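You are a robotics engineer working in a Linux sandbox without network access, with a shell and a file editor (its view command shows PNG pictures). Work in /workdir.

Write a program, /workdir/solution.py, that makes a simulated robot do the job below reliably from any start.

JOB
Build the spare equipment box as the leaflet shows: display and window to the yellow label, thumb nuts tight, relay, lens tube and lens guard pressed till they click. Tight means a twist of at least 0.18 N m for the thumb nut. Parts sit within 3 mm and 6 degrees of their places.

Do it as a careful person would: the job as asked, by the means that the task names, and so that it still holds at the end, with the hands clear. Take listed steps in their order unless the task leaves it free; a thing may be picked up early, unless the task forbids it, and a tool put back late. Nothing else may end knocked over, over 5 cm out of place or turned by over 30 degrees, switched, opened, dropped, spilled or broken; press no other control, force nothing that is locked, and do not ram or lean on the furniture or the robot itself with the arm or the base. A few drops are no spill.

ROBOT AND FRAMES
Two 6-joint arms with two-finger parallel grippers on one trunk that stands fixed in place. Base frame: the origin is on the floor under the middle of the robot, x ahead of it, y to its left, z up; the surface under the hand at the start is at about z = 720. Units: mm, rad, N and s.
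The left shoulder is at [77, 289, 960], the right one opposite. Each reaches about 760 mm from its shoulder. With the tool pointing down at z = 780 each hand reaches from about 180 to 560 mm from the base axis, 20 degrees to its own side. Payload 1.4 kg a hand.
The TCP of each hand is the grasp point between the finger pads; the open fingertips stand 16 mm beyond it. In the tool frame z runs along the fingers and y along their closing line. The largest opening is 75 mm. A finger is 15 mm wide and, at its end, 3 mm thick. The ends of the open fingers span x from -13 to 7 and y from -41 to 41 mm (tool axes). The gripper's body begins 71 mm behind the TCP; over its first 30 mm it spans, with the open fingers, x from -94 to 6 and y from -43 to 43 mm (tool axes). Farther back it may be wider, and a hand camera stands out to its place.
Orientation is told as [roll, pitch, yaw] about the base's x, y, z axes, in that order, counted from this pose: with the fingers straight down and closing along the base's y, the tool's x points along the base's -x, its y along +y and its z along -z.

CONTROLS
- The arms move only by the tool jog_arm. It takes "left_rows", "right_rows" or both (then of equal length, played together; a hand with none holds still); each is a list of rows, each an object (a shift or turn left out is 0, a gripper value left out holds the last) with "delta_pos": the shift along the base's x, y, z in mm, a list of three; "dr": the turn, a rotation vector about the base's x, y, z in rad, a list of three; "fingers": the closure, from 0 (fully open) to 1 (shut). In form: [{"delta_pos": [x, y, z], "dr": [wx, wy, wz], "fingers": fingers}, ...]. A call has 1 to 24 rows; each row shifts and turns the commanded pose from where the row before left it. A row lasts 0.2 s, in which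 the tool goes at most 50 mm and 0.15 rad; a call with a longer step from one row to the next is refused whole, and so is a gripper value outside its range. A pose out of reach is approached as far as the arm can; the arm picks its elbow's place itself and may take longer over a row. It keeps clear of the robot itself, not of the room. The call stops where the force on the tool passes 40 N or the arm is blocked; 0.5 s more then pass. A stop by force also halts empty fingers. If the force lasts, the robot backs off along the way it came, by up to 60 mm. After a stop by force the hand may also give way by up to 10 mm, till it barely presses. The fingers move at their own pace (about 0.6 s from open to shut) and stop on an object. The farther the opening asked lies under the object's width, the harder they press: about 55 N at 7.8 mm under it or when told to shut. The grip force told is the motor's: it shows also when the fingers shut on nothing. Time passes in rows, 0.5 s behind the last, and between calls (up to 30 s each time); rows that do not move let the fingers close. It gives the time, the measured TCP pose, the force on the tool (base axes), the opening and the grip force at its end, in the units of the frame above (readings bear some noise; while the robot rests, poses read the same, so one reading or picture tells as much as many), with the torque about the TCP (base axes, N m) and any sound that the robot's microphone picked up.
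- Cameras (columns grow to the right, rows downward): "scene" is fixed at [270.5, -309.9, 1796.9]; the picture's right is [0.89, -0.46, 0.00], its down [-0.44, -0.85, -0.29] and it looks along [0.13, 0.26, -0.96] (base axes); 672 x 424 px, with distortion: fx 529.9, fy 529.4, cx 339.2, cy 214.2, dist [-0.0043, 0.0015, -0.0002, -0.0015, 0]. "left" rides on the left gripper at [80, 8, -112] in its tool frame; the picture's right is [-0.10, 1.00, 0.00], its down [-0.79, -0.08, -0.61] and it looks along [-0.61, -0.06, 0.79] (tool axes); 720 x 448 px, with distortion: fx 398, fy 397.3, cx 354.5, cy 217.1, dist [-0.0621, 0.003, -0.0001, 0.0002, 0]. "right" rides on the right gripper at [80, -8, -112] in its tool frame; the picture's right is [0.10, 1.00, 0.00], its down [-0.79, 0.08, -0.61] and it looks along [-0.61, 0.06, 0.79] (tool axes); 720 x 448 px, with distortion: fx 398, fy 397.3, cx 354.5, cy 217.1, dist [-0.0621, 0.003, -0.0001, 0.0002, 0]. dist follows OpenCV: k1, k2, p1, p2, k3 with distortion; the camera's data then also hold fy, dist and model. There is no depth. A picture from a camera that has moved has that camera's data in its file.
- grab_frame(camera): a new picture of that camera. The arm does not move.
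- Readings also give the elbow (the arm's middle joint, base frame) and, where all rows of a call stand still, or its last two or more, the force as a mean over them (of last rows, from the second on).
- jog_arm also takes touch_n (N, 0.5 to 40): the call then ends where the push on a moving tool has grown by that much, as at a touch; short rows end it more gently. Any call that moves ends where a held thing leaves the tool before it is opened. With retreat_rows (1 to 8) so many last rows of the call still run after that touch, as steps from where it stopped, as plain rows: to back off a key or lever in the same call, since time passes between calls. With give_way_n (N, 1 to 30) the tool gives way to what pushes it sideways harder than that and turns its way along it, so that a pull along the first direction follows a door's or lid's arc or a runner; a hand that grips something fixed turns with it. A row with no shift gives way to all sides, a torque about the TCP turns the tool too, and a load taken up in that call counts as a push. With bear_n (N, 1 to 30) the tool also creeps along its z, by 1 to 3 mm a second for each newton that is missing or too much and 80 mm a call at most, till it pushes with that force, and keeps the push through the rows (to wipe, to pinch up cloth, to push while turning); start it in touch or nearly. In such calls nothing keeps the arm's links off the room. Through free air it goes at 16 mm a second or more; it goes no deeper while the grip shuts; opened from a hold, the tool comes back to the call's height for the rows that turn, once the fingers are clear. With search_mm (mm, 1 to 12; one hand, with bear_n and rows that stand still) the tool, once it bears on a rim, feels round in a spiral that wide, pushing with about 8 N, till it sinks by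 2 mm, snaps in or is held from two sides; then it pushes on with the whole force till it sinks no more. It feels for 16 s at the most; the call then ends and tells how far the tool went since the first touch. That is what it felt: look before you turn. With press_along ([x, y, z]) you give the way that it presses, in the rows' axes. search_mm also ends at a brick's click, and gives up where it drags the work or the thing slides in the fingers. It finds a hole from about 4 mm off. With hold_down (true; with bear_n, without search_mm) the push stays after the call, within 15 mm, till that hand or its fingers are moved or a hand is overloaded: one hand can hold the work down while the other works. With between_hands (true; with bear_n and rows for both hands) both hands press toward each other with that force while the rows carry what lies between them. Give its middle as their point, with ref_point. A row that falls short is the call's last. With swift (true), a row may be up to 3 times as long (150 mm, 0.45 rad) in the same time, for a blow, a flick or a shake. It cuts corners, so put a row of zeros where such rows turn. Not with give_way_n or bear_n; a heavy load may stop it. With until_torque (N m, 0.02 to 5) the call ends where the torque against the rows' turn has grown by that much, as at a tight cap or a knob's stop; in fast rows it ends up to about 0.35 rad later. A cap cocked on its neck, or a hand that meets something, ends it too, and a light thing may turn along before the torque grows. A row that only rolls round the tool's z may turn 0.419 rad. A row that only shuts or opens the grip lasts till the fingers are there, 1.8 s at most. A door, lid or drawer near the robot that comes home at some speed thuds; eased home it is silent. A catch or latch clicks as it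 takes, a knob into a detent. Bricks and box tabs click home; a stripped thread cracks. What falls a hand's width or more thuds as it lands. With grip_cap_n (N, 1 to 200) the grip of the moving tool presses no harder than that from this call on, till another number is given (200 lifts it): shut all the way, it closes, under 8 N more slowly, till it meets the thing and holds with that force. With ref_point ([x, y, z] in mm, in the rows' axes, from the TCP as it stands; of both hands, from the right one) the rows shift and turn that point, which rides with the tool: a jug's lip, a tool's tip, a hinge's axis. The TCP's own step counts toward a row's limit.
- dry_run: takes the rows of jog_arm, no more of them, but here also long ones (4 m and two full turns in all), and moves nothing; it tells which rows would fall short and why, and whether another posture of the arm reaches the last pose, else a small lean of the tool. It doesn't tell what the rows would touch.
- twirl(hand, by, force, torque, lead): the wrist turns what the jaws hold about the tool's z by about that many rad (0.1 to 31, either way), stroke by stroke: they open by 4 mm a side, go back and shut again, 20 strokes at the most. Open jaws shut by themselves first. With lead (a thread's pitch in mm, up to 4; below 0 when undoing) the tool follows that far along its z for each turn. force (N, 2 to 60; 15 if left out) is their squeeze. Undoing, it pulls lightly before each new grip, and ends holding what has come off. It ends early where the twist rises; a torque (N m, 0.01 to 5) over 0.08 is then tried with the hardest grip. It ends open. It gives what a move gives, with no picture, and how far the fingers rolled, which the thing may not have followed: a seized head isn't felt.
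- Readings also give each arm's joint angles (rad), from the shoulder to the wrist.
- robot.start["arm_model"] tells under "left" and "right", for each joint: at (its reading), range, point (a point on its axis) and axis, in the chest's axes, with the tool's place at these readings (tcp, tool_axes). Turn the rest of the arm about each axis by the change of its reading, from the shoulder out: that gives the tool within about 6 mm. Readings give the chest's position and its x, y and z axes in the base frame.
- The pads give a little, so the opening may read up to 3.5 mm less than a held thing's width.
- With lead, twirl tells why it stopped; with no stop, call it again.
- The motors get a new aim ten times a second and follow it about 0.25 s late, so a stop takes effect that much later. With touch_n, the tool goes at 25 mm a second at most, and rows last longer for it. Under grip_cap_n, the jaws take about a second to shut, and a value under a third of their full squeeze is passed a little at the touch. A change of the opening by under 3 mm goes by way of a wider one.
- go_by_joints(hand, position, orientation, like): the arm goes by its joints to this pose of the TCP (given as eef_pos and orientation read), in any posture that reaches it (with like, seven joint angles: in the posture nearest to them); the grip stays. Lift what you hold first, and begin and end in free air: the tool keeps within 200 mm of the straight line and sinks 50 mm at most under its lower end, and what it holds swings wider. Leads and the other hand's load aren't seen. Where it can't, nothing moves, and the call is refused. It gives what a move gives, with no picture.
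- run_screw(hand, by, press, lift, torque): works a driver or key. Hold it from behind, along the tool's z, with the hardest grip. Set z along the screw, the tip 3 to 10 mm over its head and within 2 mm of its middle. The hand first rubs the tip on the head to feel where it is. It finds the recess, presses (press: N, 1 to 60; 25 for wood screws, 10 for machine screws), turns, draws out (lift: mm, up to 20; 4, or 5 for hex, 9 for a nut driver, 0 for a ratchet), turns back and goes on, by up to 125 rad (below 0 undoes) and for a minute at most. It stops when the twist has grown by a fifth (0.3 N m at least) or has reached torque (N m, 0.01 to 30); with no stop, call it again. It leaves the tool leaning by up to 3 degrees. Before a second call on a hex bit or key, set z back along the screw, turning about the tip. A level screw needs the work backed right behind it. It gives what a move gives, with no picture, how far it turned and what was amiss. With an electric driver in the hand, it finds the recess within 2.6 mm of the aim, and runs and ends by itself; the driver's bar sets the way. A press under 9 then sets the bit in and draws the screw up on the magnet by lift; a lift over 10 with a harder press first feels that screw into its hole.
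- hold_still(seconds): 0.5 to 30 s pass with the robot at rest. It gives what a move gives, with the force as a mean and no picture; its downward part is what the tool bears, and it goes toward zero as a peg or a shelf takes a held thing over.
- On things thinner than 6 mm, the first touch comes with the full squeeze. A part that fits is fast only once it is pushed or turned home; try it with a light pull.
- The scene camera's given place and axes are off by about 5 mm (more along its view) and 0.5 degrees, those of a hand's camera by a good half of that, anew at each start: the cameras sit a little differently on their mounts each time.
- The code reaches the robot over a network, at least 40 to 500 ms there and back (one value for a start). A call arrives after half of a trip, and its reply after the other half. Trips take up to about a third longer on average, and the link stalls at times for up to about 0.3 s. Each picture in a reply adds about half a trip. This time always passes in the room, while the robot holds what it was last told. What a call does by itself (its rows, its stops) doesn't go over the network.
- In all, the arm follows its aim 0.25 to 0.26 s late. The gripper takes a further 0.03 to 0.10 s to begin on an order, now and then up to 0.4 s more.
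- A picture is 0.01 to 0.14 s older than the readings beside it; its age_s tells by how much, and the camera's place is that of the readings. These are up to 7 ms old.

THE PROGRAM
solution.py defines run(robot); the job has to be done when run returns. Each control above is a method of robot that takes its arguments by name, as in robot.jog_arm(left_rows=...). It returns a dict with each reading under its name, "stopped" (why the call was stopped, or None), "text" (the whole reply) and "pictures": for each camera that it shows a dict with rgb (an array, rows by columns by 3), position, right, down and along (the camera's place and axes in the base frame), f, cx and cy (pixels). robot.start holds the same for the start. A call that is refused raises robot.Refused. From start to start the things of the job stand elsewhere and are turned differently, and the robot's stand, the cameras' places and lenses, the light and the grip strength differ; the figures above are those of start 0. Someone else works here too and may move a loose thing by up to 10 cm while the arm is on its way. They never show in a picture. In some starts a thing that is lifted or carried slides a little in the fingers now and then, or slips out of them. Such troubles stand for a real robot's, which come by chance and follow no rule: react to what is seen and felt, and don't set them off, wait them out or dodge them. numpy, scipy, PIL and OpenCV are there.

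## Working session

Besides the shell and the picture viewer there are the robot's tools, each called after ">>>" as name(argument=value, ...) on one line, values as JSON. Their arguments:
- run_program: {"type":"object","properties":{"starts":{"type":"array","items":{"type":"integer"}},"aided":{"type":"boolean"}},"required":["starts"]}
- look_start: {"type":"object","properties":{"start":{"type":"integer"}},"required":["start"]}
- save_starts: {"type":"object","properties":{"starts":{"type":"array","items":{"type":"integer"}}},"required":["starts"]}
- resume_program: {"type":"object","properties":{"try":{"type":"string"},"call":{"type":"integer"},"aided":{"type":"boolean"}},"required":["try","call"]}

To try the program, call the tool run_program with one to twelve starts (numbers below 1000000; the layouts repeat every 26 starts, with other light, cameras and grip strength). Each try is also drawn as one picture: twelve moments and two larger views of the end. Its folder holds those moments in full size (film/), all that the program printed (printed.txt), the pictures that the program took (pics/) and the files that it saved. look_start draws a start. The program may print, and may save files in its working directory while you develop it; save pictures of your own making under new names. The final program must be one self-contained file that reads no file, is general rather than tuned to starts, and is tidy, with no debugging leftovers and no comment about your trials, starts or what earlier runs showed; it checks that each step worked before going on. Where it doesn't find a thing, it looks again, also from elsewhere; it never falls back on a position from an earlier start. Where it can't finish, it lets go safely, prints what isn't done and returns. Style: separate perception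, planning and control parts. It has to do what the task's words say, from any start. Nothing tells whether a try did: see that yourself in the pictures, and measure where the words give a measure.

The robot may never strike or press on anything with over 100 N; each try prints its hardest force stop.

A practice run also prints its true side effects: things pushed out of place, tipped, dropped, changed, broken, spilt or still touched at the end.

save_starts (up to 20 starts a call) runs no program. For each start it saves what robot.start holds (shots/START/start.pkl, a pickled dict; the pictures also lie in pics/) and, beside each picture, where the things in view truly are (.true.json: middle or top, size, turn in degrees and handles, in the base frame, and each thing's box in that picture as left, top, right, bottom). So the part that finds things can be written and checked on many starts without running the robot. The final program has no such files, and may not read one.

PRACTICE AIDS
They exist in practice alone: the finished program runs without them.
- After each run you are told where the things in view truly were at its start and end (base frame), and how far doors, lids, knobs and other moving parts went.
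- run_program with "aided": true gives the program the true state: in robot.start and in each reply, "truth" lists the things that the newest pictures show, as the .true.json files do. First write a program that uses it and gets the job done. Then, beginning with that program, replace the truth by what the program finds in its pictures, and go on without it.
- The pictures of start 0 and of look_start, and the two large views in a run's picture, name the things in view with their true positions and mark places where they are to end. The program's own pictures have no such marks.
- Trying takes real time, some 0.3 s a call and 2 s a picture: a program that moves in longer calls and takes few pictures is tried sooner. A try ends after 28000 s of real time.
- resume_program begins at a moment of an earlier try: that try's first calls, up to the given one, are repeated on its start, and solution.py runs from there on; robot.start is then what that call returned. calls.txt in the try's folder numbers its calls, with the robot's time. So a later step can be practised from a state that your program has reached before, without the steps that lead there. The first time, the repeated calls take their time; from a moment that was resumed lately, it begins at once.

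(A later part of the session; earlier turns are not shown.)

```bash
cd /workdir; cat src/l_grips.py src/m_drag.py src/p_hand.py
```

```text
# ======================================================================================
# Planning: grips
# ======================================================================================

@dataclass(frozen=True)
class Hold:
    """Where a part can be pinched. The fingers stay above `floor`; `across` is their closing line, if only one fits."""
    width: float
    floor: float
    across: float = None
    at: tuple = (0.0, 0.0)
    cost: float = 0.0


ALONG_X, ALONG_Y = 0.0, np.pi / 2
HOLDS = {
    "damper": [Hold(20, 3.5)],
    "sleeve": [Hold(14, 22), Hold(14, 31, cost=0.5)],
    "nut": [Hold(25, 4.5)],
    "cell": [Hold(14, 14)],
    "drier": [Hold(18, 14)],
    "relay": [Hold(18, 14, ALONG_Y), Hold(24, 14, ALONG_X)],
    "tube": [Hold(16, 7)],
    "guard": [Hold(26, 3.5)],
    "gauge": [Hold(39.5, 18, ALONG_Y), Hold(9.5, 37, cost=3)],
    "plate": [Hold(46.7, 6.5, ALONG_Y, GAUGE_SEAT), Hold(23.4, 6.5, at=DRIER_SEAT, cost=3),
              Hold(19.6, 6.5, at=CELL_SEAT, cost=3)],
    "hood": [Hold(15, 53, ALONG_Y, (0.0, HOOD_HANDLE_Y)), Hold(44, 53, ALONG_X, (0.0, HOOD_HANDLE_Y), cost=0.5)],
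    "bracket": [Hold(5, 27, at=stud) for stud in STUDS],
}
ORIENTED = ("plate", "gauge", "hood")
PINCH = np.array([0.5, 0.0, 9.0])
TILTS = np.radians([0, 10, 20, 28, 35, 41, 46, 50, 53, 56, 60, 64])
BUILD_TILTS = TILTS[:1]
HEADINGS = np.radians(np.arange(-105, 106, 15))
PICK_GAPS, RELEASE_GAPS = (10.0, 6.5, 4.0), (5.0, 3.0)


@dataclass
class Grip:
    side: str
    hold: Hold
    tilt: float
    heading: float
    tool: Pose
    opening: float
    blockers: set
    cost: float
    key: tuple


def grip_tool(hold, pose, heading, tilt):
    axes = tool_axes(heading, tilt)
    height = hold.floor + 7 * np.cos(tilt) + 6.5 * abs(np.sin(tilt))
    return Pose(pose((*hold.at, height)) - axes @ PINCH, axes)


def make_grip(belief, room, thing, pose, side, hold, heading, tilt, gaps, rise):
    """This grip with its best opening, or None if the arm can't take it and rise from it.

    Two grips with the same key hold a part in the same way."""
    tool = grip_tool(hold, pose, heading, tilt)
    joints = [joints_for(belief, side, tool.raised(z)) for z in (0, rise)]
    if any(q is None for q in joints):
        return None
    bend = min(q[2] for q in joints) - STRAIGHT_ELBOW
    cost = hold.cost + 3 * abs(tilt) + 0.3 * joints[0][5] ** 2 + abs(joints[0][4]) + 4 * max(0.5 - bend, 0)
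    key = side, hold, tilt, round(np.degrees(heading - pose.yaw)) % 360 if thing.kind in ORIENTED else 0
    best = None
    for number, gap in enumerate(gaps):
        opening = min(hold.width + 2 * gap, FULL_OPENING)
        blockers = room.hand_blockers(side, tool, opening)
        if FIXED not in blockers and not hand_touches(side, tool, opening, thing.shape, pose):
            grip = Grip(side, hold, tilt, heading, tool, opening, blockers, cost + number + 10 * len(blockers), key)
            best = grip if best is None or grip.cost < best.cost else best
            if not blockers:
                break
    return best


def headings_for(side, hold, pose):
    if hold.across is None:
        return polar_of(side, pose((*hold.at, 0)))[0] + HEADINGS
    return pose.yaw + hold.across + np.array([-1, 1]) * np.pi / 2


def grips_at(belief, room, thing, pose, tilts=TILTS, gaps=PICK_GAPS, rise=50.0):
    """The grips that can take the part at this pose or leave it there, the best first."""
    grips = []
    for side, hold in itertools.product(SIDES, HOLDS[thing.kind]):
        for heading in headings_for(side, hold, pose):
            made = (make_grip(belief, room, thing, pose, side, hold, heading, tilt, gaps, rise) for tilt in tilts)
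            grips += itertools.islice(filter(None, made), 3)
    return sorted(grips, key=lambda grip: grip.cost)


def best_by_key(grips):
    return {grip.key: grip for grip in reversed(grips) if not grip.blockers}


# ======================================================================================
# Planning: carrying a part
# ======================================================================================

SPOT_GRID = Grid((230, -680), (710, 640), 12).points().reshape(-1, 2)
EASY_REACH = (260.0, 450.0)


@dataclass
class Move:
    """One hand takes a part with one grip and leaves it at a pose with the matching one."""
    thing: Thing
    pick: Grip
    place: Grip
    pose: Pose


def direct_move(thing, picks, places, pose):
    ends = best_by_key(places)
    moves = [Move(thing, pick, ends[key], pose) for key, pick in best_by_key(picks).items() if key in ends]
    return min(moves, key=lambda move: move.pick.cost + move.place.cost, default=None)


def free_spots(room, thing, giver, takers, reserved, near, most=14):
    """Places on the table for a part, within the giver's reach and as near to a taker as may be."""
    spare = room.clearance(reserved)[floor_cells(SPOT_GRID)] - thing.shape.radius
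    reach = {side: np.linalg.norm(SPOT_GRID - ARM_BASE[side][:2], axis=1) for side in SIDES}
    awkward = {side: np.abs(r - np.clip(r, *EASY_REACH)) for side, r in reach.items()}
    cost = (np.minimum.reduce([awkward[side] for side in takers]) / 10 + awkward[giver] / 40
            + np.maximum(45 - spare, 0) / 5 + np.linalg.norm(SPOT_GRID - near[:2], axis=1) / 400)
    spots = []
    for n in np.argsort(cost):
        if spare[n] > 10 and all(norm(SPOT_GRID[n] - spot) > 35 for spot in spots):
            spots.append(SPOT_GRID[n])
            if len(spots) == most:
                break
    return spots


def table_places(belief, room, thing, pose, pick, spot):
    """The ways in which a part held with this grip can be put down at a spot, the best first."""
    for turn in sorted(HEADINGS, key=abs):
        heading = polar_of(pick.side, spot)[0] + turn
        there = upright(*spot, yaw=pose.yaw + heading - pick.heading)
        place = make_grip(belief, room, thing, there, pick.side, pick.hold, heading, pick.tilt, RELEASE_GAPS[:1], 50.0)
        if place and not place.blockers:
            yield Move(thing, pick, place, there)


def table_move(belief, room, thing, picks, wanted=(), reserved=()):
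    """A move to a free spot; if it can be, one where the part can next be taken with a wanted key."""
    pose, first = belief.pose(thing), None
    takers = {key[0] for key in wanted} or SIDES
    for pick in sorted(best_by_key(picks).values(), key=lambda grip: grip.cost + 4 * (grip.side not in takers))[:5]:
        for spot in free_spots(room, thing, pick.side, takers, reserved, pose.p):
            for move in table_places(belief, room, thing, pose, pick, spot):
                first = first or move
                if not wanted or set(wanted) & set(best_by_key(grips_at(belief, room, thing, move.pose, BUILD_TILTS))):
                    return move
                if thing.kind not in ORIENTED + ("relay",):
                    break
    return first


# ======================================================================================
# Planning: drawing the bracket within reach
# ======================================================================================

UPRIGHT_REACH = 462.0
FRICTION_RADIUS = 72.0
DRAG_GRID = Grid((260, -420), (580, 420), 16).points().reshape(-1, 2)


@dataclass
class Drag:
    """A straight pull at one stud: the bracket's poses and the grips on the way, and the parts in the way."""
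    poses: list
    grips: list
    blockers: set
    cost: float

    def swept(self):
        corners = [pose(SHAPES["bracket"].hulls[0] * (1.2, 1.35, 1)) for pose in self.poses]
        return [np.vstack(pair) for pair in zip(corners, corners[1:])]


def dragged(pose, stud, target, steps):
    """The bracket's poses while a stud is pulled straight to target; its middle trails behind."""
    arm = pose.R @ (*stud, 0)
    start = (pose.p + arm)[:2]
    way, shares = target - start, np.linspace(0, 1, steps)
    course, length = np.arctan2(way[1], way[0]), norm(arm)
    lag = wrap(np.arctan2(arm[1], arm[0]) - course)
    lags = 2 * np.arctan(np.tan(lag / 2) * np.exp(-shares * norm(way) * length / (FRICTION_RADIUS ** 2 + length ** 2)))
    middles = start + np.outer(shares, way) - length * np.column_stack([np.cos(course + lags), np.sin(course + lags)])
    return [upright(x, y, pose.p[2], pose.yaw + a - lag) for (x, y), a in zip(middles, lags)] if abs(lag) < 1.7 else []


def site_cost(pose, parts, spare=0.0):
    """For each part, about how many extra moves it takes with the bracket here, and the cost of studs out of reach.

    parts holds each part's place and radius."""
    studs = pose([(x, y, 0) for x, y in STUDS])[:, :2]
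    bases = np.array([ARM_BASE[side][:2] for side in SIDES])
    beyond = np.linalg.norm(studs[:, None] - bases, axis=-1).max(0) - UPRIGHT_REACH + spare
    able = beyond <= max(beyond.min(), 0)
    distance = np.linalg.norm(parts[:, None, :2] - bases[able], axis=-1).min(1)
    moves = np.where(distance < 490, 0, np.where(distance < 620, 1, np.where(parts[:, 2] > 60, 5, 1.5)))
    return moves, (50 + beyond.min() if beyond.min() > 0 else 0) + 2 * (not able.all())


def sweep_blockers(poses, points, owners):
    """The owners of the points that the bracket comes nearer to than it is, and nearer than is safe."""
    base, hit = SHAPES["bracket"].solids[0], np.zeros(len(points), bool)
    gaps = [base.distance(pose.inv()(points) * (1, 1, 0) + 10 * UP) for pose in poses]
    for pose, gap in zip(poses, gaps):
        hit |= gap < np.minimum(4 + 0.2 * norm(pose.p - poses[0].p), 18).clip(max=gaps[0] - 1)
    return set(owners[hit])


def drag_grips(belief, room, bracket, hold, poses):
    """The best grips, all with one tilt, that keep a stud in hand along these poses."""
    def grip(side, tilt, pose, turn, rise=90.0):
        heading = polar_of(side, pose((*hold.at, 0)))[0] + turn
        return make_grip(belief, room, bracket, pose, side, hold, heading, tilt, PICK_GAPS[:1], rise)

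    def best_turn(side, tilt, pose):
        grips = {turn: grip(side, tilt, pose, turn) for turn in HEADINGS[2:-2]}
        return min((turn for turn in grips if grips[turn]), key=lambda turn: grips[turn].cost, default=None)

    for tilt, side in itertools.product(TILTS[:8], sorted(SIDES, key=lambda side: polar_of(side, poses[0].p)[1])):
        first = best_turn(side, tilt, poses[0])
        last = None if first is None else best_turn(side, tilt, poses[-1])
        if last is not None:
            grips = [grip(side, tilt, pose, turn, 0.0) for pose, turn in zip(poses, np.linspace(first, last, len(poses)))]
            if all(grips) and grips[0].cost < 3 * tilt + 1.5 + 10 * len(grips[0].blockers):
                return grips
    return None


def plan_drag(belief, room, bracket):
    """The pull that saves the most work, or None if the bracket is best left where it is."""
    loose = [thing for thing in belief.standing() if thing.where == "table" and thing is not bracket]
    parts = np.array([(*belief.pose(thing).p[:2], thing.shape.radius) for thing in loose]).reshape(-1, 3)
    outlines = [belief.pose(thing)(thing.shape.edges(1e4 * UP, 8.0)[0]) for thing in loose] + [room.clutter.rim()]
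    owners = np.repeat(np.array(loose + [FIXED], object), [len(outline) for outline in outlines])
    points, pose = np.vstack(outlines), belief.pose(bracket)
    pulls = []
    for hold, target in itertools.product(HOLDS["bracket"], DRAG_GRID - (40, 0)):
        ends = dragged(pose, hold.at, target, 2)
        if ends and (room.clutter.bare[floor_cells(ends[1](0.85 * bracket.shape.hulls[0]))]).all():
            moves, cost = site_cost(ends[1], parts, spare=10.0)
            pulls.append((cost + 1.5 + norm(ends[1].p - pose.p) / 200, moves, hold, target))
    pulls.sort(key=lambda pull: pull[0] + pull[1].sum())
    moves, cost = site_cost(pose, parts)
    drags = [Drag([], [], set(), cost + moves.sum())]
    for cost, moves, hold, target in pulls:
        if cost + moves.sum() > drags[-1].cost:
            break
        poses = dragged(pose, hold.at, target, int(norm(target - pose((*hold.at, 0))[:2]) / 20) + 2)
        blockers = sweep_blockers(poses, points, owners)
        cost += sum(max(n, 1.2 if thing.shape.radius < 60 else 4) if thing in blockers else n for thing, n in zip(loose, moves))
        grips = FIXED not in blockers and cost < drags[-1].cost - 0.3 and drag_grips(belief, room, bracket, hold, poses)
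        if grips:
            drags.append(Drag(poses, grips, blockers.union(*(grip.blockers for grip in grips)), cost))
    return drags[-1] if drags[-1].poses else None


# ======================================================================================
# Control: one hand
# ======================================================================================

ROWS_PER_CALL = 24
# The longest step of a row: mm, rad.
FAST, CARRY, NEAR, SLOW = (45.0, 0.14), (32.0, 0.1), (16.0, 0.06), (4.0, 0.02)


class Trouble(Exception):
    """A step did not go as planned."""


def paced(path, pace):
    """Poses along path(0 to 1) that start and end softly and keep within the pace."""
    poses = [path(share) for share in np.linspace(0, 1, 9)]
    steps = max(max(norm(b.p - a.p) / pace[0], norm(vector_of(b.R @ a.R.T)) / pace[1]) for a, b in zip(poses, poses[1:]))
    count = int(8 * 1.4 * steps) + 1
    times = np.arange(1, count + 1) / count
    return [path(share) for share in 0.3 * times + 0.7 * (1 - np.cos(np.pi * times)) / 2]


class Hand:
    """Moves one arm. It is given true poses and works out the readings that belong to them."""

    def __init__(self, robot, side, belief):
        self.robot, self.side, self.belief = robot, side, belief
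        self.thing = self.seen_load = None
        self.take(robot.start)
        self.command, self.parked = self.read, False

    def take(self, reply):
        self.read, self.joints = tool_of(self.side, reply), joints_of(self.side, reply)
        self.opening = reply[self.side + "_opening"]
        self.belief.note_joints(self.side, self.joints)

    @property
    def tool(self):
        return self.belief.true_tool(self.side, self.read, self.joints)

    @property
    def load(self):
        """The held part's pose in the tool's frame."""
        return self.belief.mount(self.side) @ self.seen_load

    def reading_for(self, tool):
        found = self.belief.joints_at(self.side, tool)
        return forward(self.side, found[1]) if found else self.read @ self.tool.inv() @ tool

    def call(self, control, **arguments):
        """Runs one of the robot's own controls, after which the command is where the tool stands."""
        reply = getattr(self.robot, control)(**arguments)
        self.take(reply)
        self.command, self.parked = self.read, False
        return reply

    def play(self, readings, fingers=None, **options):
        """Plays a row for each reading. Gives the last reply."""
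        poses = [self.command, *readings]
        rows = [{"delta_pos": (b.p - a.p).tolist(), "dr": vector_of(b.R @ a.R.T).tolist()} for a, b in zip(poses, poses[1:])]
        if fingers is not None:
            rows[0]["fingers"] = float(np.clip(1 - fingers / FULL_OPENING, 0, 1))
        for first in range(0, len(rows), ROWS_PER_CALL):
            reply = self.call("jog_arm", **{self.side + "_rows": rows[first:first + ROWS_PER_CALL]}, **options)
            if reply["stopped"] or "out of reach" in reply["text"]:
                return reply
        if "bear_n" not in options:
            self.command = poses[-1]
        return reply

    def line(self, start, tool, pace):
        """The readings for a straight move from the reading `start` to the true pose `tool`."""
        q = inverse(self.side, start)
        first = self.belief.true_tool(self.side, start, self.joints if q is None else q)
        return paced(lambda share: self.reading_for(between(first, tool, share)), pace)

    def swing(self, start, tool, pace):
        """The readings for a move in which the joints turn evenly."""
        a, b = inverse(self.side, start), inverse(self.side, self.reading_for(tool))
        if a is None or b is None:
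            return self.line(start, tool, pace)
        return paced(lambda share: forward(self.side, a + share * (b - a)), pace)

    def glide(self, readings, fingers=None):
        """A move through free air."""
        reply = self.play(readings, fingers)
        if reply["stopped"] or norm(self.read.p - readings[-1].p) > 25:
            raise Trouble(f"the {self.side} hand did not get to its place: {reply['stopped'] or 'out of reach'}")

    def move(self, tool, pace=NEAR, fingers=None):
        self.glide(self.line(self.command, tool, pace), fingers)

    def nudge(self, tool):
        """A small move that also makes up for how far the arm trails its command."""
        wanted = self.reading_for(tool)
        goal = Pose(self.command.p + wanted.p - self.read.p, wanted.R @ self.read.R.T @ self.command.R)
        self.glide(paced(functools.partial(between, self.command, goal), SLOW))

    def travel(self, ends, goal, fingers=None):
        """Up to the first end, across to the second and down to the goal."""
        pace = CARRY if self.thing else FAST
        readings = self.line(self.command, ends[0], pace)
        readings += self.swing(readings[-1], ends[1], pace)
        self.glide(readings + self.line(readings[-1], goal, pace), fingers)

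    def set_fingers(self, opening, **options):
        return self.play([self.command] * 2, opening, **options)

    def picture(self):
        data = self.robot.grab_frame(camera=self.side)["pictures"][self.side]
        picture = Picture(data, self.side, self.opening, self.joints)
        mask_gripper(picture, self.belief.mount(self.side))
        self.belief.aim(picture)
        return picture
```

```bash
cd /workdir; cat src/r_builder.py dev/harness.py dev/make.py dev/cheat.py dev/e1.py dev/lib.py dev/util.py dev/t5.py
```

```text
# ======================================================================================
# Control: taking and leaving parts
# ======================================================================================

PARK = (-0.9, 250, 980)


def told_mounts(start):
    return {side: tool_of(side, start).inv() @ Picture(start["pictures"][side], side).read for side in SIDES}


class Worker:
    """Both hands and what they know of the table."""

    def __init__(self, robot):
        self.belief = Belief(told_mounts(robot.start))
        self.hands = {side: Hand(robot, side, self.belief) for side in SIDES}
        self.clutter, self.table_colours = None, {}

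    def one(self, kind):
        return self.belief.of_kind(kind)[0]

    def room(self, without=None):
        return Room(self.clutter, {thing: self.belief.pose(thing) for thing in self.belief.standing() if thing is not without})

    def travel(self, hand, goal, opening=None):
        for other in self.hands.values():
            if other is not hand and not other.parked:
                self.park(other)
        self.cross(hand, goal, opening)

    def cross(self, hand, goal, opening=None):
        load = hand.load(hand.thing.shape.skin) if hand.thing else ()
        ends = plan_route(self.belief, self.room(), hand.side, hand.tool, goal, max(hand.opening, opening or 0), load)
        if ends is None:
            raise Trouble("there is no clear way for the arm")
        hand.travel(ends, goal, opening)

    def park(self, hand):
        self.cross(hand, polar_tool(hand.side, *PARK))
        hand.parked = True

    def look(self, hand):
        """Takes a picture and learns from it. Gives how well each standing part showed."""
        picture = hand.picture()
        picture.table = self.table_colours.get(hand.side)
        held = [(hand.thing.shape, picture.pose @ hand.seen_load)] if hand.thing else []
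        scores = self.belief.observe(picture, held)
        if hand.thing:
            self.follow_load(hand, picture)
        return picture, scores

    def follow_load(self, hand, picture):
        pose, axes = picture.pose @ hand.seen_load, np.kron(np.eye(2), picture.tool.R)
        centre = picture.tool(PINCH)
        fit = fit_shape([picture], hand.thing.shape, pose, axes @ freedom_of((0.3, 0.3, 0.3), (0.2, 0.5, 0.2)), centre=centre, search=False)
        return fit

    def grip_pose(self, thing, grip, planned):
        pose = self.belief.pose(thing)
        turn = 0.0 if grip.hold.across is None else wrap(pose.yaw - planned.yaw)
        return grip_tool(grip.hold, pose, grip.heading + turn, grip.tilt)

    def reach_for(self, thing, grip):
        """Brings the open fingers round a part, looking on the way."""
        hand, planned = self.hands[grip.side], self.belief.pose(thing)
        above = thing.shape.height - grip.hold.floor + 4
        self.travel(hand, lifted(self.belief, hand.side, grip.tool, grip.tool.p[2] + above + 30), grip.opening)
        for height in (above, 0):
            _, scores = self.look(hand)
            if scores.get(thing, (0, 0))[0] < 0.3:
                raise Trouble(f"the {thing.kind} is not where it was")
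            hand.move(self.grip_pose(thing, grip, planned).raised(height))
        return hand

    def pick(self, thing, grip):
        hand = self.reach_for(thing, grip)
        self.look(hand)
        hand.set_fingers(0)
        if abs(hand.opening - grip.hold.width + 1) > 4:
            raise Trouble(f"the fingers missed the {thing.kind}")
        self.belief.loosen([thing], 1.5, 1.5)
        picture, _ = self.look(hand)
        hand.thing, hand.seen_load, thing.where = thing, picture.pose.inv() @ self.belief.pose(thing), "held"
        hand.move(hand.tool.raised(20))
        return hand

    def release(self, hand, opening, where):
        thing, pose = hand.thing, hand.tool @ hand.load
        hand.set_fingers(opening)
        hand.thing = None
        return thing, pose

    def tool_for(self, hand, pose):
        return pose @ hand.load.inv()

    def put_down(self, move):
        hand = self.hands[move.pick.side]
        self.travel(hand, self.tool_for(hand, move.pose.raised(20)))
        self.look(hand)
        hand.move(self.tool_for(hand, move.pose.raised(3)))
        hand.move(self.tool_for(hand, move.pose.raised(-1.5)), SLOW)
        thing, pose = self.release(hand, move.place.opening, "table")
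        self.belief.put(thing, upright(*pose.p[:2], yaw=pose.yaw))
        hand.move(hand.tool.raised(thing.shape.height - move.pick.hold.floor + 15))
        self.look(hand)

    def carry(self, move):
        self.pick(move.thing, move.pick)
        self.put_down(move)

    def clear_away(self, thing, reserved=()):
        room = self.room(thing)
        grips = grips_at(self.belief, room, thing, self.belief.pose(thing))
        move = table_move(self.belief, room, thing, grips, reserved=reserved)
        if move:
            self.carry(move)
        elif grips and grips[0].blockers:
            self.clear_away(next(iter(grips[0].blockers)), reserved)
        else:
            raise Trouble(f"the {thing.kind} can't be moved")

    def draw_bracket(self):
        bracket = self.one("bracket")
        for _ in range(5):
            drag = plan_drag(self.belief, self.room(bracket), bracket)
            if drag is None:
                return
            for thing in sorted(drag.blockers, key=lambda t: self.belief.pose(t).p[0]):
                self.clear_away(thing, drag.swept())
            self.pull(bracket, drag)

    def pull(self, bracket, drag):
        hand = self.reach_for(bracket, drag.grips[0])
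        hand.set_fingers(0, grip_cap_n=18)
        readings = [hand.command]
        for grip in drag.grips[1:]:
            goal = hand.reading_for(grip.tool)
            readings += [between(readings[-1], goal, share) for share in (0.5, 1)]
        hand.glide(readings[1:])
        hand.nudge(drag.grips[-1].tool)
        hand.move(hand.tool, SLOW)
        hand.set_fingers(drag.grips[-1].opening, grip_cap_n=200)
        self.belief.put(bracket, drag.poses[-1], shift=5, turn=6)
        hand.move(hand.tool.raised(90))
        self.look(hand)


# ---------------------------------------------------------------- dev harness
import pickle, io, base64, time, traceback, sys, zlib, os
np.set_printoptions(precision=1,suppress=True,linewidth=200)
NAMES={'stud bracket':'bracket','damper':'damper','spacer sleeve':'sleeve','carrier plate':'plate','spare gauge':'gauge','backup cell':'cell','drier cartridge':'drier','hood':'hood','thumb nut':'nut','relay':'relay','lens tube':'tube','lens guard':'guard'}
class D: calls=0; t=0; truth=[]; out=None; npic=0; t0=time.time(); depth=0; worker=None; last=None; pics=[]
def note(*a):
    if D.out is None: D.out=open('log.txt','w')
    print(f'[{D.calls} {D.t:.0f}s]'+' '*D.depth,*a,file=D.out,flush=True)
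def short(x):
    if isinstance(x,Pose): return f'P({x.p.round(1)} y{np.degrees(x.yaw):.0f})'
    if isinstance(x,Thing): return f'{x.kind}#{x.slot.start//3-16}'
    if isinstance(x,Hand): return x.side
    if isinstance(x,Grip): return f'G({x.side} w{x.hold.width} t{np.degrees(x.tilt):.0f} h{np.degrees(x.heading):.0f} o{x.opening:.0f} c{x.cost:.1f} at{x.tool.p.round()} {[short(b) for b in x.blockers] or ""})'
    if isinstance(x,Move): return f'M({short(x.thing)} {short(x.pick)} -> {short(x.pose)} h{np.degrees(x.place.heading):.0f})'
    if isinstance(x,Drag): return f'Drag({short(x.poses[0])}->{short(x.poses[-1])} {short(x.grips[0])} {[short(b) for b in x.blockers]} c{x.cost:.1f})'
    if isinstance(x,Fit): return f'Fit({short(x.pose)} {x.score:.2f} {x.count})'
    if isinstance(x,float): return f'{x:.2f}'
    if isinstance(x,(list,tuple,set)): return '['+' '.join(short(v) for v in list(x)[:6])+']' if not (len(x) and isinstance(list(x)[0],np.ndarray) and list(x)[0].ndim>1) else '[..]'
    if isinstance(x,dict): return '{'+' '.join(f'{short(k)}:{short(v)}' for k,v in x.items())+'}' if 'text' not in x else 'reply'
    if isinstance(x,Picture): return 'pic'
    return str(x)[:90]
class Spy:
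    def __init__(s,robot): s.robot=robot; s.start=robot.start; s.Refused=robot.Refused
    def __getattr__(s,name):
        def call(**k):
            o=getattr(s.robot,name)(**k); D.calls+=1; D.t=o.get('t',D.t)
            if o.get('truth'): D.truth=o['truth']
            if name=='grab_frame': D.npic+=1; return o
            D.last=o
            side=k.get('hand') or ('left' if 'left_rows' in k else 'right'); rows=k.get(side+'_rows',[])
            extra=[l for l in o['text'].split('\n') if not l.startswith(('left_','right_','chest','t:','truth')) and 'joints allow' not in l]
            note('  ~',name[:5],side[0],len(rows),np.sum([r['delta_pos'] for r in rows],0) if rows else '',{a:(np.round(b,2) if not isinstance(b,str) else b) for a,b in k.items() if 'rows' not in a and a!='hand'} or '',
                 'at',o[side+'_eef_pos'],'F',o[side+'_ft_force'],'op',o[side+'_opening'],o['stopped'] or '',' | '.join(extra)[:500])
            return o
        return call
def trace(cls,*names,result=False):
    for name in names:
        def wrap_(f,name=name):
            def g(self,*a,**k):
                note(name,*[short(x) for x in a],*[f'{n}={short(x)}' for n,x in k.items()]); D.depth+=1
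                try:
                    r=f(self,*a,**k)
                    if result: note('->',short(r))
                    return r
                except Trouble as e: note('TROUBLE',e); raise
                finally: D.depth-=1
            return g
        if hasattr(cls,name): setattr(cls,name,wrap_(getattr(cls,name)))
def overlay(P,placed,col=(0,0,255),im=None):
    if im is None:
        im=cv2.convertScaleAbs(P.rgb[...,::-1].copy(),alpha=1.3)
        im[cv2.morphologyEx(P.free,cv2.MORPH_GRADIENT,np.ones((2,2),np.uint8))>0]=(255,128,0)
    if placed:
        for u in expected_edges(P,placed,spacing=5).pixels: cv2.circle(im,(int(u[0]*16),int(u[1]*16)),9,col,-1,cv2.LINE_AA,4)
    return im
def true_of(thing,B):
    p=B.pose(thing).p; c=[t for t in D.truth if NAMES.get(t['name'])==thing.kind]
    return min(c,key=lambda t:norm(np.array(t['centre'][:2])-p[:2])) if c else None
def patch_look(W):
    f=W.look
    def look(self,hand,*a,**k):
        P,sc=r=f(self,hand,*a,**k); B=self.belief
        placed=B.placed([t for t in B.standing() if in_view(P,t.shape,B.pose(t))])
        if hand.thing: placed.append((hand.thing.shape,P.pose@hand.seen_load))
        os.makedirs('ov',exist_ok=True); cv2.imwrite(f'ov/{D.calls:04d}.jpg',overlay(P,placed),[1,85])
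        with open('looks.pkl','ab') as o: o.write(dumps(dict(call=D.calls,side=hand.side,rgb=cv2.imencode('.png',P.rgb)[1],lens=(P.focal,P.centre,P.dist),read=P.read,pose=P.pose,tool=P.tool,joints=P.joints,opening=P.opening,mean=B.mean.copy(),mount=B.mount(hand.side),
              things=[(t.kind,t.where,B.pose(t)) for t in B.things],held=hand.thing and (hand.thing.kind,hand.seen_load),truth=D.truth,table=P.table)))
        near=sorted(sc,key=lambda t:norm(B.pose(t).p-hand.tool.p))[:4]
        def err(t):
            tr=true_of(t,B); return '' if tr is None else str((B.pose(t).p[:2]-tr['centre'][:2]).round(1))
        note('  look',' '.join(f'{short(t)}:{sc[t][0]:.2f}/{sc[t][1]}{err(t)}' for t in near),'| low:',' '.join(f'{short(t)}:{v[0]:.2f}/{v[1]}' for t,v in sc.items() if v[0]<0.35 and v[1]>15 and t not in near),'tool',hand.tool.p)
        return r
    W.look=look
class Pk(pickle.Pickler):
    def persistent_id(s,o):
        if isinstance(o,Spy): return 'robot'
        if isinstance(o,type) and globals().get(o.__name__) is o and o.__module__==Pose.__module__: return o.__name__
        if isinstance(o,Shape): return 'shape:'+[k for k,v in SHAPES.items() if v is o][0]
def dumps(x):
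    b=io.BytesIO(); Pk(b).dump(x); return b.getvalue()
def load_from(f,robot=None):
    u=pickle.Unpickler(f); u.persistent_load=lambda n: robot if n=='robot' else SHAPES[n[6:]] if n.startswith('shape:') else globals()[n]; return u.load()
def checkpoint(W,tag):
    os.makedirs('ck',exist_ok=True); open(f'ck/{D.calls:04d}_{tag}.z','wb').write(zlib.compress(dumps((W,D.calls)))); note('CHECKPOINT',tag,f'real {time.time()-D.t0:.0f}s cpu {time.process_time():.0f}s pics {D.npic}')
def restore(robot):
    W,D.calls=load_from(io.BytesIO(zlib.decompress(base64.b64decode(RESUME))),robot); return W
import sys,glob,base64
# make.py [experiment.py] [checkpoint]
code=''.join(open(f).read() for f in sorted(glob.glob('/workdir/src/*.py')))
if len(sys.argv)>1:
    code+='\nRESUME='+(repr(base64.b64encode(open(sys.argv[2],'rb').read()).decode()) if len(sys.argv)>2 else 'None')+'\n'
    code+=open('/workdir/dev/harness.py').read()+open(sys.argv[1]).read()
open('/workdir/solution.py','w').write(code.rstrip()+'\n'); compile(code,'solution.py','exec')
VIEWS0=[(0.95,230,980,0,0),(0.15,230,980,0,0),(-0.65,230,980,0,0),(-0.45,380,950,0.25,0),(-0.35,520,900,0.55,0),(0.1,520,900,0.55,0),(0.1,380,950,0.25,0),
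 (0.15,420,910,0.0,1.3),(0.6,380,950,0.25,0),(0.55,520,900,0.55,0),(0.6,420,910,0.0,-1.3),(0.9,330,930,0.3,0.6)]
def stub_clutter():
    H=np.zeros(FLOOR.size[::-1],np.float32); X=FLOOR.points(); x,y=X[...,0],X[...,1]
    H[(x>470)&(x<535)&(y>110)&(y<330)]=10; H[(x>420)&(y>365)]=45; H[(x>735)&(np.abs(y)<270)]=270
    return Clutter(H,(H==0)&(x>212)&(x<800)&(y>-640)&(y<600))
def cheat_survey(W):
    B=W.belief; Ps=[]; T=[]
    for h in W.hands.values(): h.glide(h.swing(h.command,polar_tool(h.side,*PARK),FAST),0)
    for h in W.hands.values():
        for v in VIEWS0:
            h.glide(h.swing(h.command,polar_tool(h.side,*v),FAST)); Ps.append(h.picture())
            for t in D.truth:
                if t['name'] in NAMES and not any(k[0]==NAMES[t['name']] and norm(k[1].p[:2]-t['centre'][:2])<3 for k in T):
                    T.append((NAMES[t['name']],upright(t['centre'][0],t['centre'][1],t['foot_top_z'][0],np.radians(t['yaw']))))
        h.glide(h.swing(h.command,polar_tool(h.side,*PARK),FAST)); h.parked=True
    for n,p in T: B.put([t for t in B.of_kind(n) if t.where=='lost'][0],p,shift=1,turn=1)
    cov0=B.cov.copy(); order=[8,6,10,7,11,0,9,1,3,5,4,2]; order=order+[k+12 for k in order]
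    for rep in range(2):
        B.cov=cov0.copy()
        if rep: B.cov[:48,:48]*=0.5**2
        for k in order:
            P=Ps[k]; B.note_joints(P.camera,P.joints); B.observe(P)
    for side in SIDES: W.table_colours[side]=table_colour([P for P in Ps if P.camera==side])
    W.clutter=stub_clutter()
    note('survey',len(T),[np.degrees(B.errors(s)[0]) for s in SIDES],[B.errors(s)[1,:3] for s in SIDES])
VIEWS0=[(0.95,230,980,0,0),(0.15,230,980,0,0),(-0.65,230,980,0,0),(-0.45,380,950,0.25,0),(-0.35,520,900,0.55,0),(0.1,520,900,0.55,0),(0.1,380,950,0.25,0),
 (0.15,420,910,0.0,1.3),(0.6,380,950,0.25,0),(0.55,520,900,0.55,0),(0.6,420,910,0.0,-1.3),(0.9,330,930,0.3,0.6)]
def stub_clutter():
    H=np.zeros(FLOOR.size[::-1],np.float32); X=FLOOR.points(); x,y=X[...,0],X[...,1]
    H[(x>470)&(x<535)&(y>110)&(y<330)]=10; H[(x>420)&(y>365)]=45; H[(x>735)&(np.abs(y)<270)]=270
    return Clutter(H,(H==0)&(x>212)&(x<800)&(y>-640)&(y<600))
def cheat_survey(W):
    B=W.belief; Ps=[]; T=[]
    for h in W.hands.values(): h.glide(h.swing(h.command,polar_tool(h.side,*PARK),FAST),0)
    for h in W.hands.values():
        for v in VIEWS0:
            h.glide(h.swing(h.command,polar_tool(h.side,*v),FAST)); Ps.append(h.picture())
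            for t in D.truth:
                if t['name'] in NAMES and not any(k[0]==NAMES[t['name']] and norm(k[1].p[:2]-t['centre'][:2])<3 for k in T):
                    T.append((NAMES[t['name']],upright(t['centre'][0],t['centre'][1],t['foot_top_z'][0],np.radians(t['yaw']))))
        h.glide(h.swing(h.command,polar_tool(h.side,*PARK),FAST)); h.parked=True
    for n,p in T: B.put([t for t in B.of_kind(n) if t.where=='lost'][0],p,shift=1,turn=1)
    cov0=B.cov.copy(); order=[8,6,10,7,11,0,9,1,3,5,4,2]; order=order+[k+12 for k in order]
    for rep in range(2):
        B.cov=cov0.copy()
        if rep: B.cov[:36,:36]*=0.5**2
        for k in order:
            P=Ps[k]; B.note_joints(P.camera,P.joints); B.observe(P)
    for side in SIDES: W.table_colours[side]=table_colour([P for P in Ps if P.camera==side])
    W.clutter=stub_clutter()
    note('survey',len(T),[np.degrees(B.errors(s)[0]) for s in SIDES],[B.errors(s)[1,:3] for s in SIDES])
trace(Worker,'pick','put_down','clear_away','pull','park','reach_for'); patch_look(Worker)
def run(robot):
    robot=Spy(robot)
    try:
        if RESUME: W=restore(robot)
        else:
            W=Worker(robot); cheat_survey(W); checkpoint(W,'survey')
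        W.draw_bracket(); checkpoint(W,'drawn')
    except Exception: note(traceback.format_exc()); print('failed')
import glob,pickle,sys,os
os.environ['OPENBLAS_NUM_THREADS']='1'
sys.path.insert(0,'/workdir/dev')
for _f in sorted(glob.glob('/workdir/src/*.py')): exec(compile(open(_f).read(),_f,'exec'))
from mont import mont
np.set_printoptions(precision=2,suppress=True,linewidth=170)
exec(open('/workdir/dev/util.py').read())
NAMES={'stud bracket':'bracket','damper':'damper','spacer sleeve':'sleeve','carrier plate':'plate','spare gauge':'gauge','backup cell':'cell','drier cartridge':'drier','hood':'hood','thumb nut':'nut','relay':'relay','lens tube':'tube','lens guard':'guard'}
def nominal_mount(side):
    s=1 if side=='left' else -1
    right=np.array([-0.10*s,1,0]); along=np.array([-0.61,-0.06*s,0.79]); down=np.array([-0.79,-0.08*s,-0.61])
    return Pose(CAMERA_AT[side],Rotation.from_matrix(np.array([right,down,along]).T).as_matrix())
def truth_of(L):
    T={}
    for l in L:
        for t in l['truth'] or []: T[(t['name'],tuple(t['centre']))]=t
    return [(NAMES[t['name']],upright(t['centre'][0],t['centre'][1],t['foot_top_z'][0],np.radians(t['yaw']))) for t in T.values()]
def pic_of(l):
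    P=Picture(l['pic'],l['cam'],l['opening'])
    if l['cam']!='scene': mask_gripper(P,nominal_mount(l['cam']))
    return P
def draw(P,placed,z=1,blockers=(),gain=1.3,col=(0,0,255),im=None):
    if im is None:
        im=cv2.resize(cv2.convertScaleAbs(P.rgb[...,::-1].copy(),alpha=gain),None,fx=z,fy=z,interpolation=cv2.INTER_CUBIC)
    if placed:
      e=expected_edges(P,placed,blockers,spacing=3 if z>1 else 4)
      for u in e.pixels: cv2.circle(im,(int(((u[0]+.5)*z-.5)*16),int(((u[1]+.5)*z-.5)*16)),10 if z<3 else 16,col,-1,cv2.LINE_AA,4)
    return im
def true_pose(P,truth,verbose=False):
    placed=[(SHAPES[n],p) for n,p in truth if n in SHAPES]
    f=fit_edges(P,placed,P.pose.p,freedom_of(8,3.0))
    P.pose=f.move.inv()@P.pose
    f=fit_edges(P,placed,P.on_level(P.centre-[0,100],720),freedom_of(5,1.5))
    P.pose=f.move.inv()@P.pose
    return f
def plane(P,T,o,a,b,ra,rb,s=4,gain=1.5,grid=10):
    A,B=np.meshgrid(np.arange(*ra,1/s),np.arange(*rb,1/s))
    X=T(np.array(o)+A[...,None]*np.array(a)+B[...,None]*np.array(b))
    im=cv2.convertScaleAbs(P.colours(P.project(X))[...,::-1].copy(),alpha=gain); ov=im.copy()
    for x in range(ra[0],ra[1],grid): cv2.line(ov,(int((x-ra[0])*s),0),(int((x-ra[0])*s),2000),(0,0,255) if x%50==0 else (0,255,255),1)
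    for x in range(rb[0],rb[1],grid): cv2.line(ov,(0,int((x-rb[0])*s)),(2000,int((x-rb[0])*s)),(0,0,255) if x%50==0 else (0,255,255),1)
    im=cv2.addWeighted(im,0.6,ov,0.4,0)
    for x in range(ra[0],ra[1],2*grid): cv2.putText(im,str(x),(int((x-ra[0])*s),12),0,0.4,(255,0,255),1)
    for x in range(rb[0],rb[1],grid): cv2.putText(im,str(x),(0,int((x-rb[0])*s)),0,0.4,(255,0,255),1)
    return im
ex,ey,ez=np.eye(3)
def survey_log(s):
    f=sorted(glob.glob(f'/workdir/runs/01[012]_start{s}/log.pkl'))[-1]; st,L=pickle.load(open(f,'rb')); T=[]
    for l in L:
        for t in l['truth']:
            if t['name'] in NAMES and not any(k[0]==NAMES[t['name']] and norm(k[1].p[:2]-t['centre'][:2])<3 for k in T):
                T.append((NAMES[t['name']],upright(t['centre'][0],t['centre'][1],t['foot_top_z'][0],np.radians(t['yaw']))))
    return st,L,T
def survey_pics(s):
    st,L,T=survey_log(s)
    told={sd:tool_of(sd,st).inv()@Picture(st['pictures'][sd],sd).read for sd in SIDES}
    Ps=[]
    for l in L[1:]:
        P=Picture(l['pic'],l['cam'],l['opening'],joints_of(l['cam'],l['o'])); mask_gripper(P,told[l['cam']]); Ps.append(P)
    return st,told,Ps,T,Picture(L[0]['pic'],'scene')
def true_pics(s):
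    st,told,Ps,T,S=survey_pics(s); poses,mean=pickle.load(open(f'/workdir/dev/cache/true{s}.pkl','rb'))
    for P,(p,R) in zip(Ps,poses): P.pose=Pose(p,R)
    return st,told,Ps,T,S
def crop(P,X,r,out=64):
    u=P.project(X); h=r*P.focal[0]/P.pose.inv()(X)[2]
    g=np.stack(np.meshgrid(np.linspace(-h,h,out),np.linspace(-h,h,out)),-1)+u
    return P.colours(g).astype(np.uint8)[...,::-1].copy()
def set_tables(Ps):
    for side in SIDES:
        c=table_colour([P for P in Ps if P.camera==side])
        for P in Ps:
            if P.camera==side: P.table=c
exec(open('/workdir/dev/lib.py').read())
import time
out={}
for s in map(int,sys.argv[1:]):
    st,told,Ps,T,_=survey_pics(s); B=Belief(told); t0=time.time()
    for n,p in T:
        for t in [t for t in B.of_kind(n) if t.where=='lost'][:1]: B.put(t,p,shift=0.4,turn=0.4)
    cov0=B.cov.copy(); order=[8,6,10,7,11,0,9,1,3,5,4,2]; order=order+[k+12 for k in order]
    for rep in range(2):
        B.cov=cov0.copy(); sc=[]
        if rep: B.cov[:48,:48]*=0.5**2
        for k in order:
            P=Ps[k]; B.note_joints(P.camera,P.joints); r=B.observe(P); n=sum(v[1] for v in r.values())
            sc.append(sum(v[0]*v[1] for v in r.values())/max(n,1))
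    print(s,round(time.time()-t0),' '.join(f'{v*100:.0f}' for v in sc),[np.degrees(B.errors(sd)[0]).round(1) for sd in SIDES],[B.errors(sd)[1,:3].round(1) for sd in SIDES],flush=True)
    pickle.dump(([(P.pose.p,P.pose.R) for P in Ps],B.mean),open(f'dev/cache/true{s}.pkl','wb'))
```

```bash
cd /workdir; ls view | head -50; ls runs; ls runs/013_start28; ls start0 start0/pics; ls shots/0 shots/0/pics
```

```text
a.png
m.png
002_start1
004_start0
005_start0
006_start0
007_start0
007_start13
007_start19
007_start7
008_start13
009_start13
009_start39
010_start26
010_start27
010_start28
010_start29
010_start30
010_start31
010_start32
010_start33
010_start34
010_start35
010_start36
010_start37
011_start38
011_start40
011_start41
011_start42
011_start43
011_start44
011_start45
011_start46
011_start47
011_start48
011_start49
011_start50
012_start39
012_start51
013_start28
013_start34
014_start28
calls.txt
ck
film
film.png
log.txt
looks.pkl
ov
pics
printed.txt
solution.py
start0:
pics

start0/pics:
000_left.json
000_left.png
000_right.json
000_right.png
000_scene.json
000_scene.png
shots/0:
pics
start.pkl

shots/0/pics:
000_left.json
000_left.png
000_left.true.json
000_right.json
000_right.png
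000_right.true.json
000_scene.json
000_scene.png
000_scene.true.json
```

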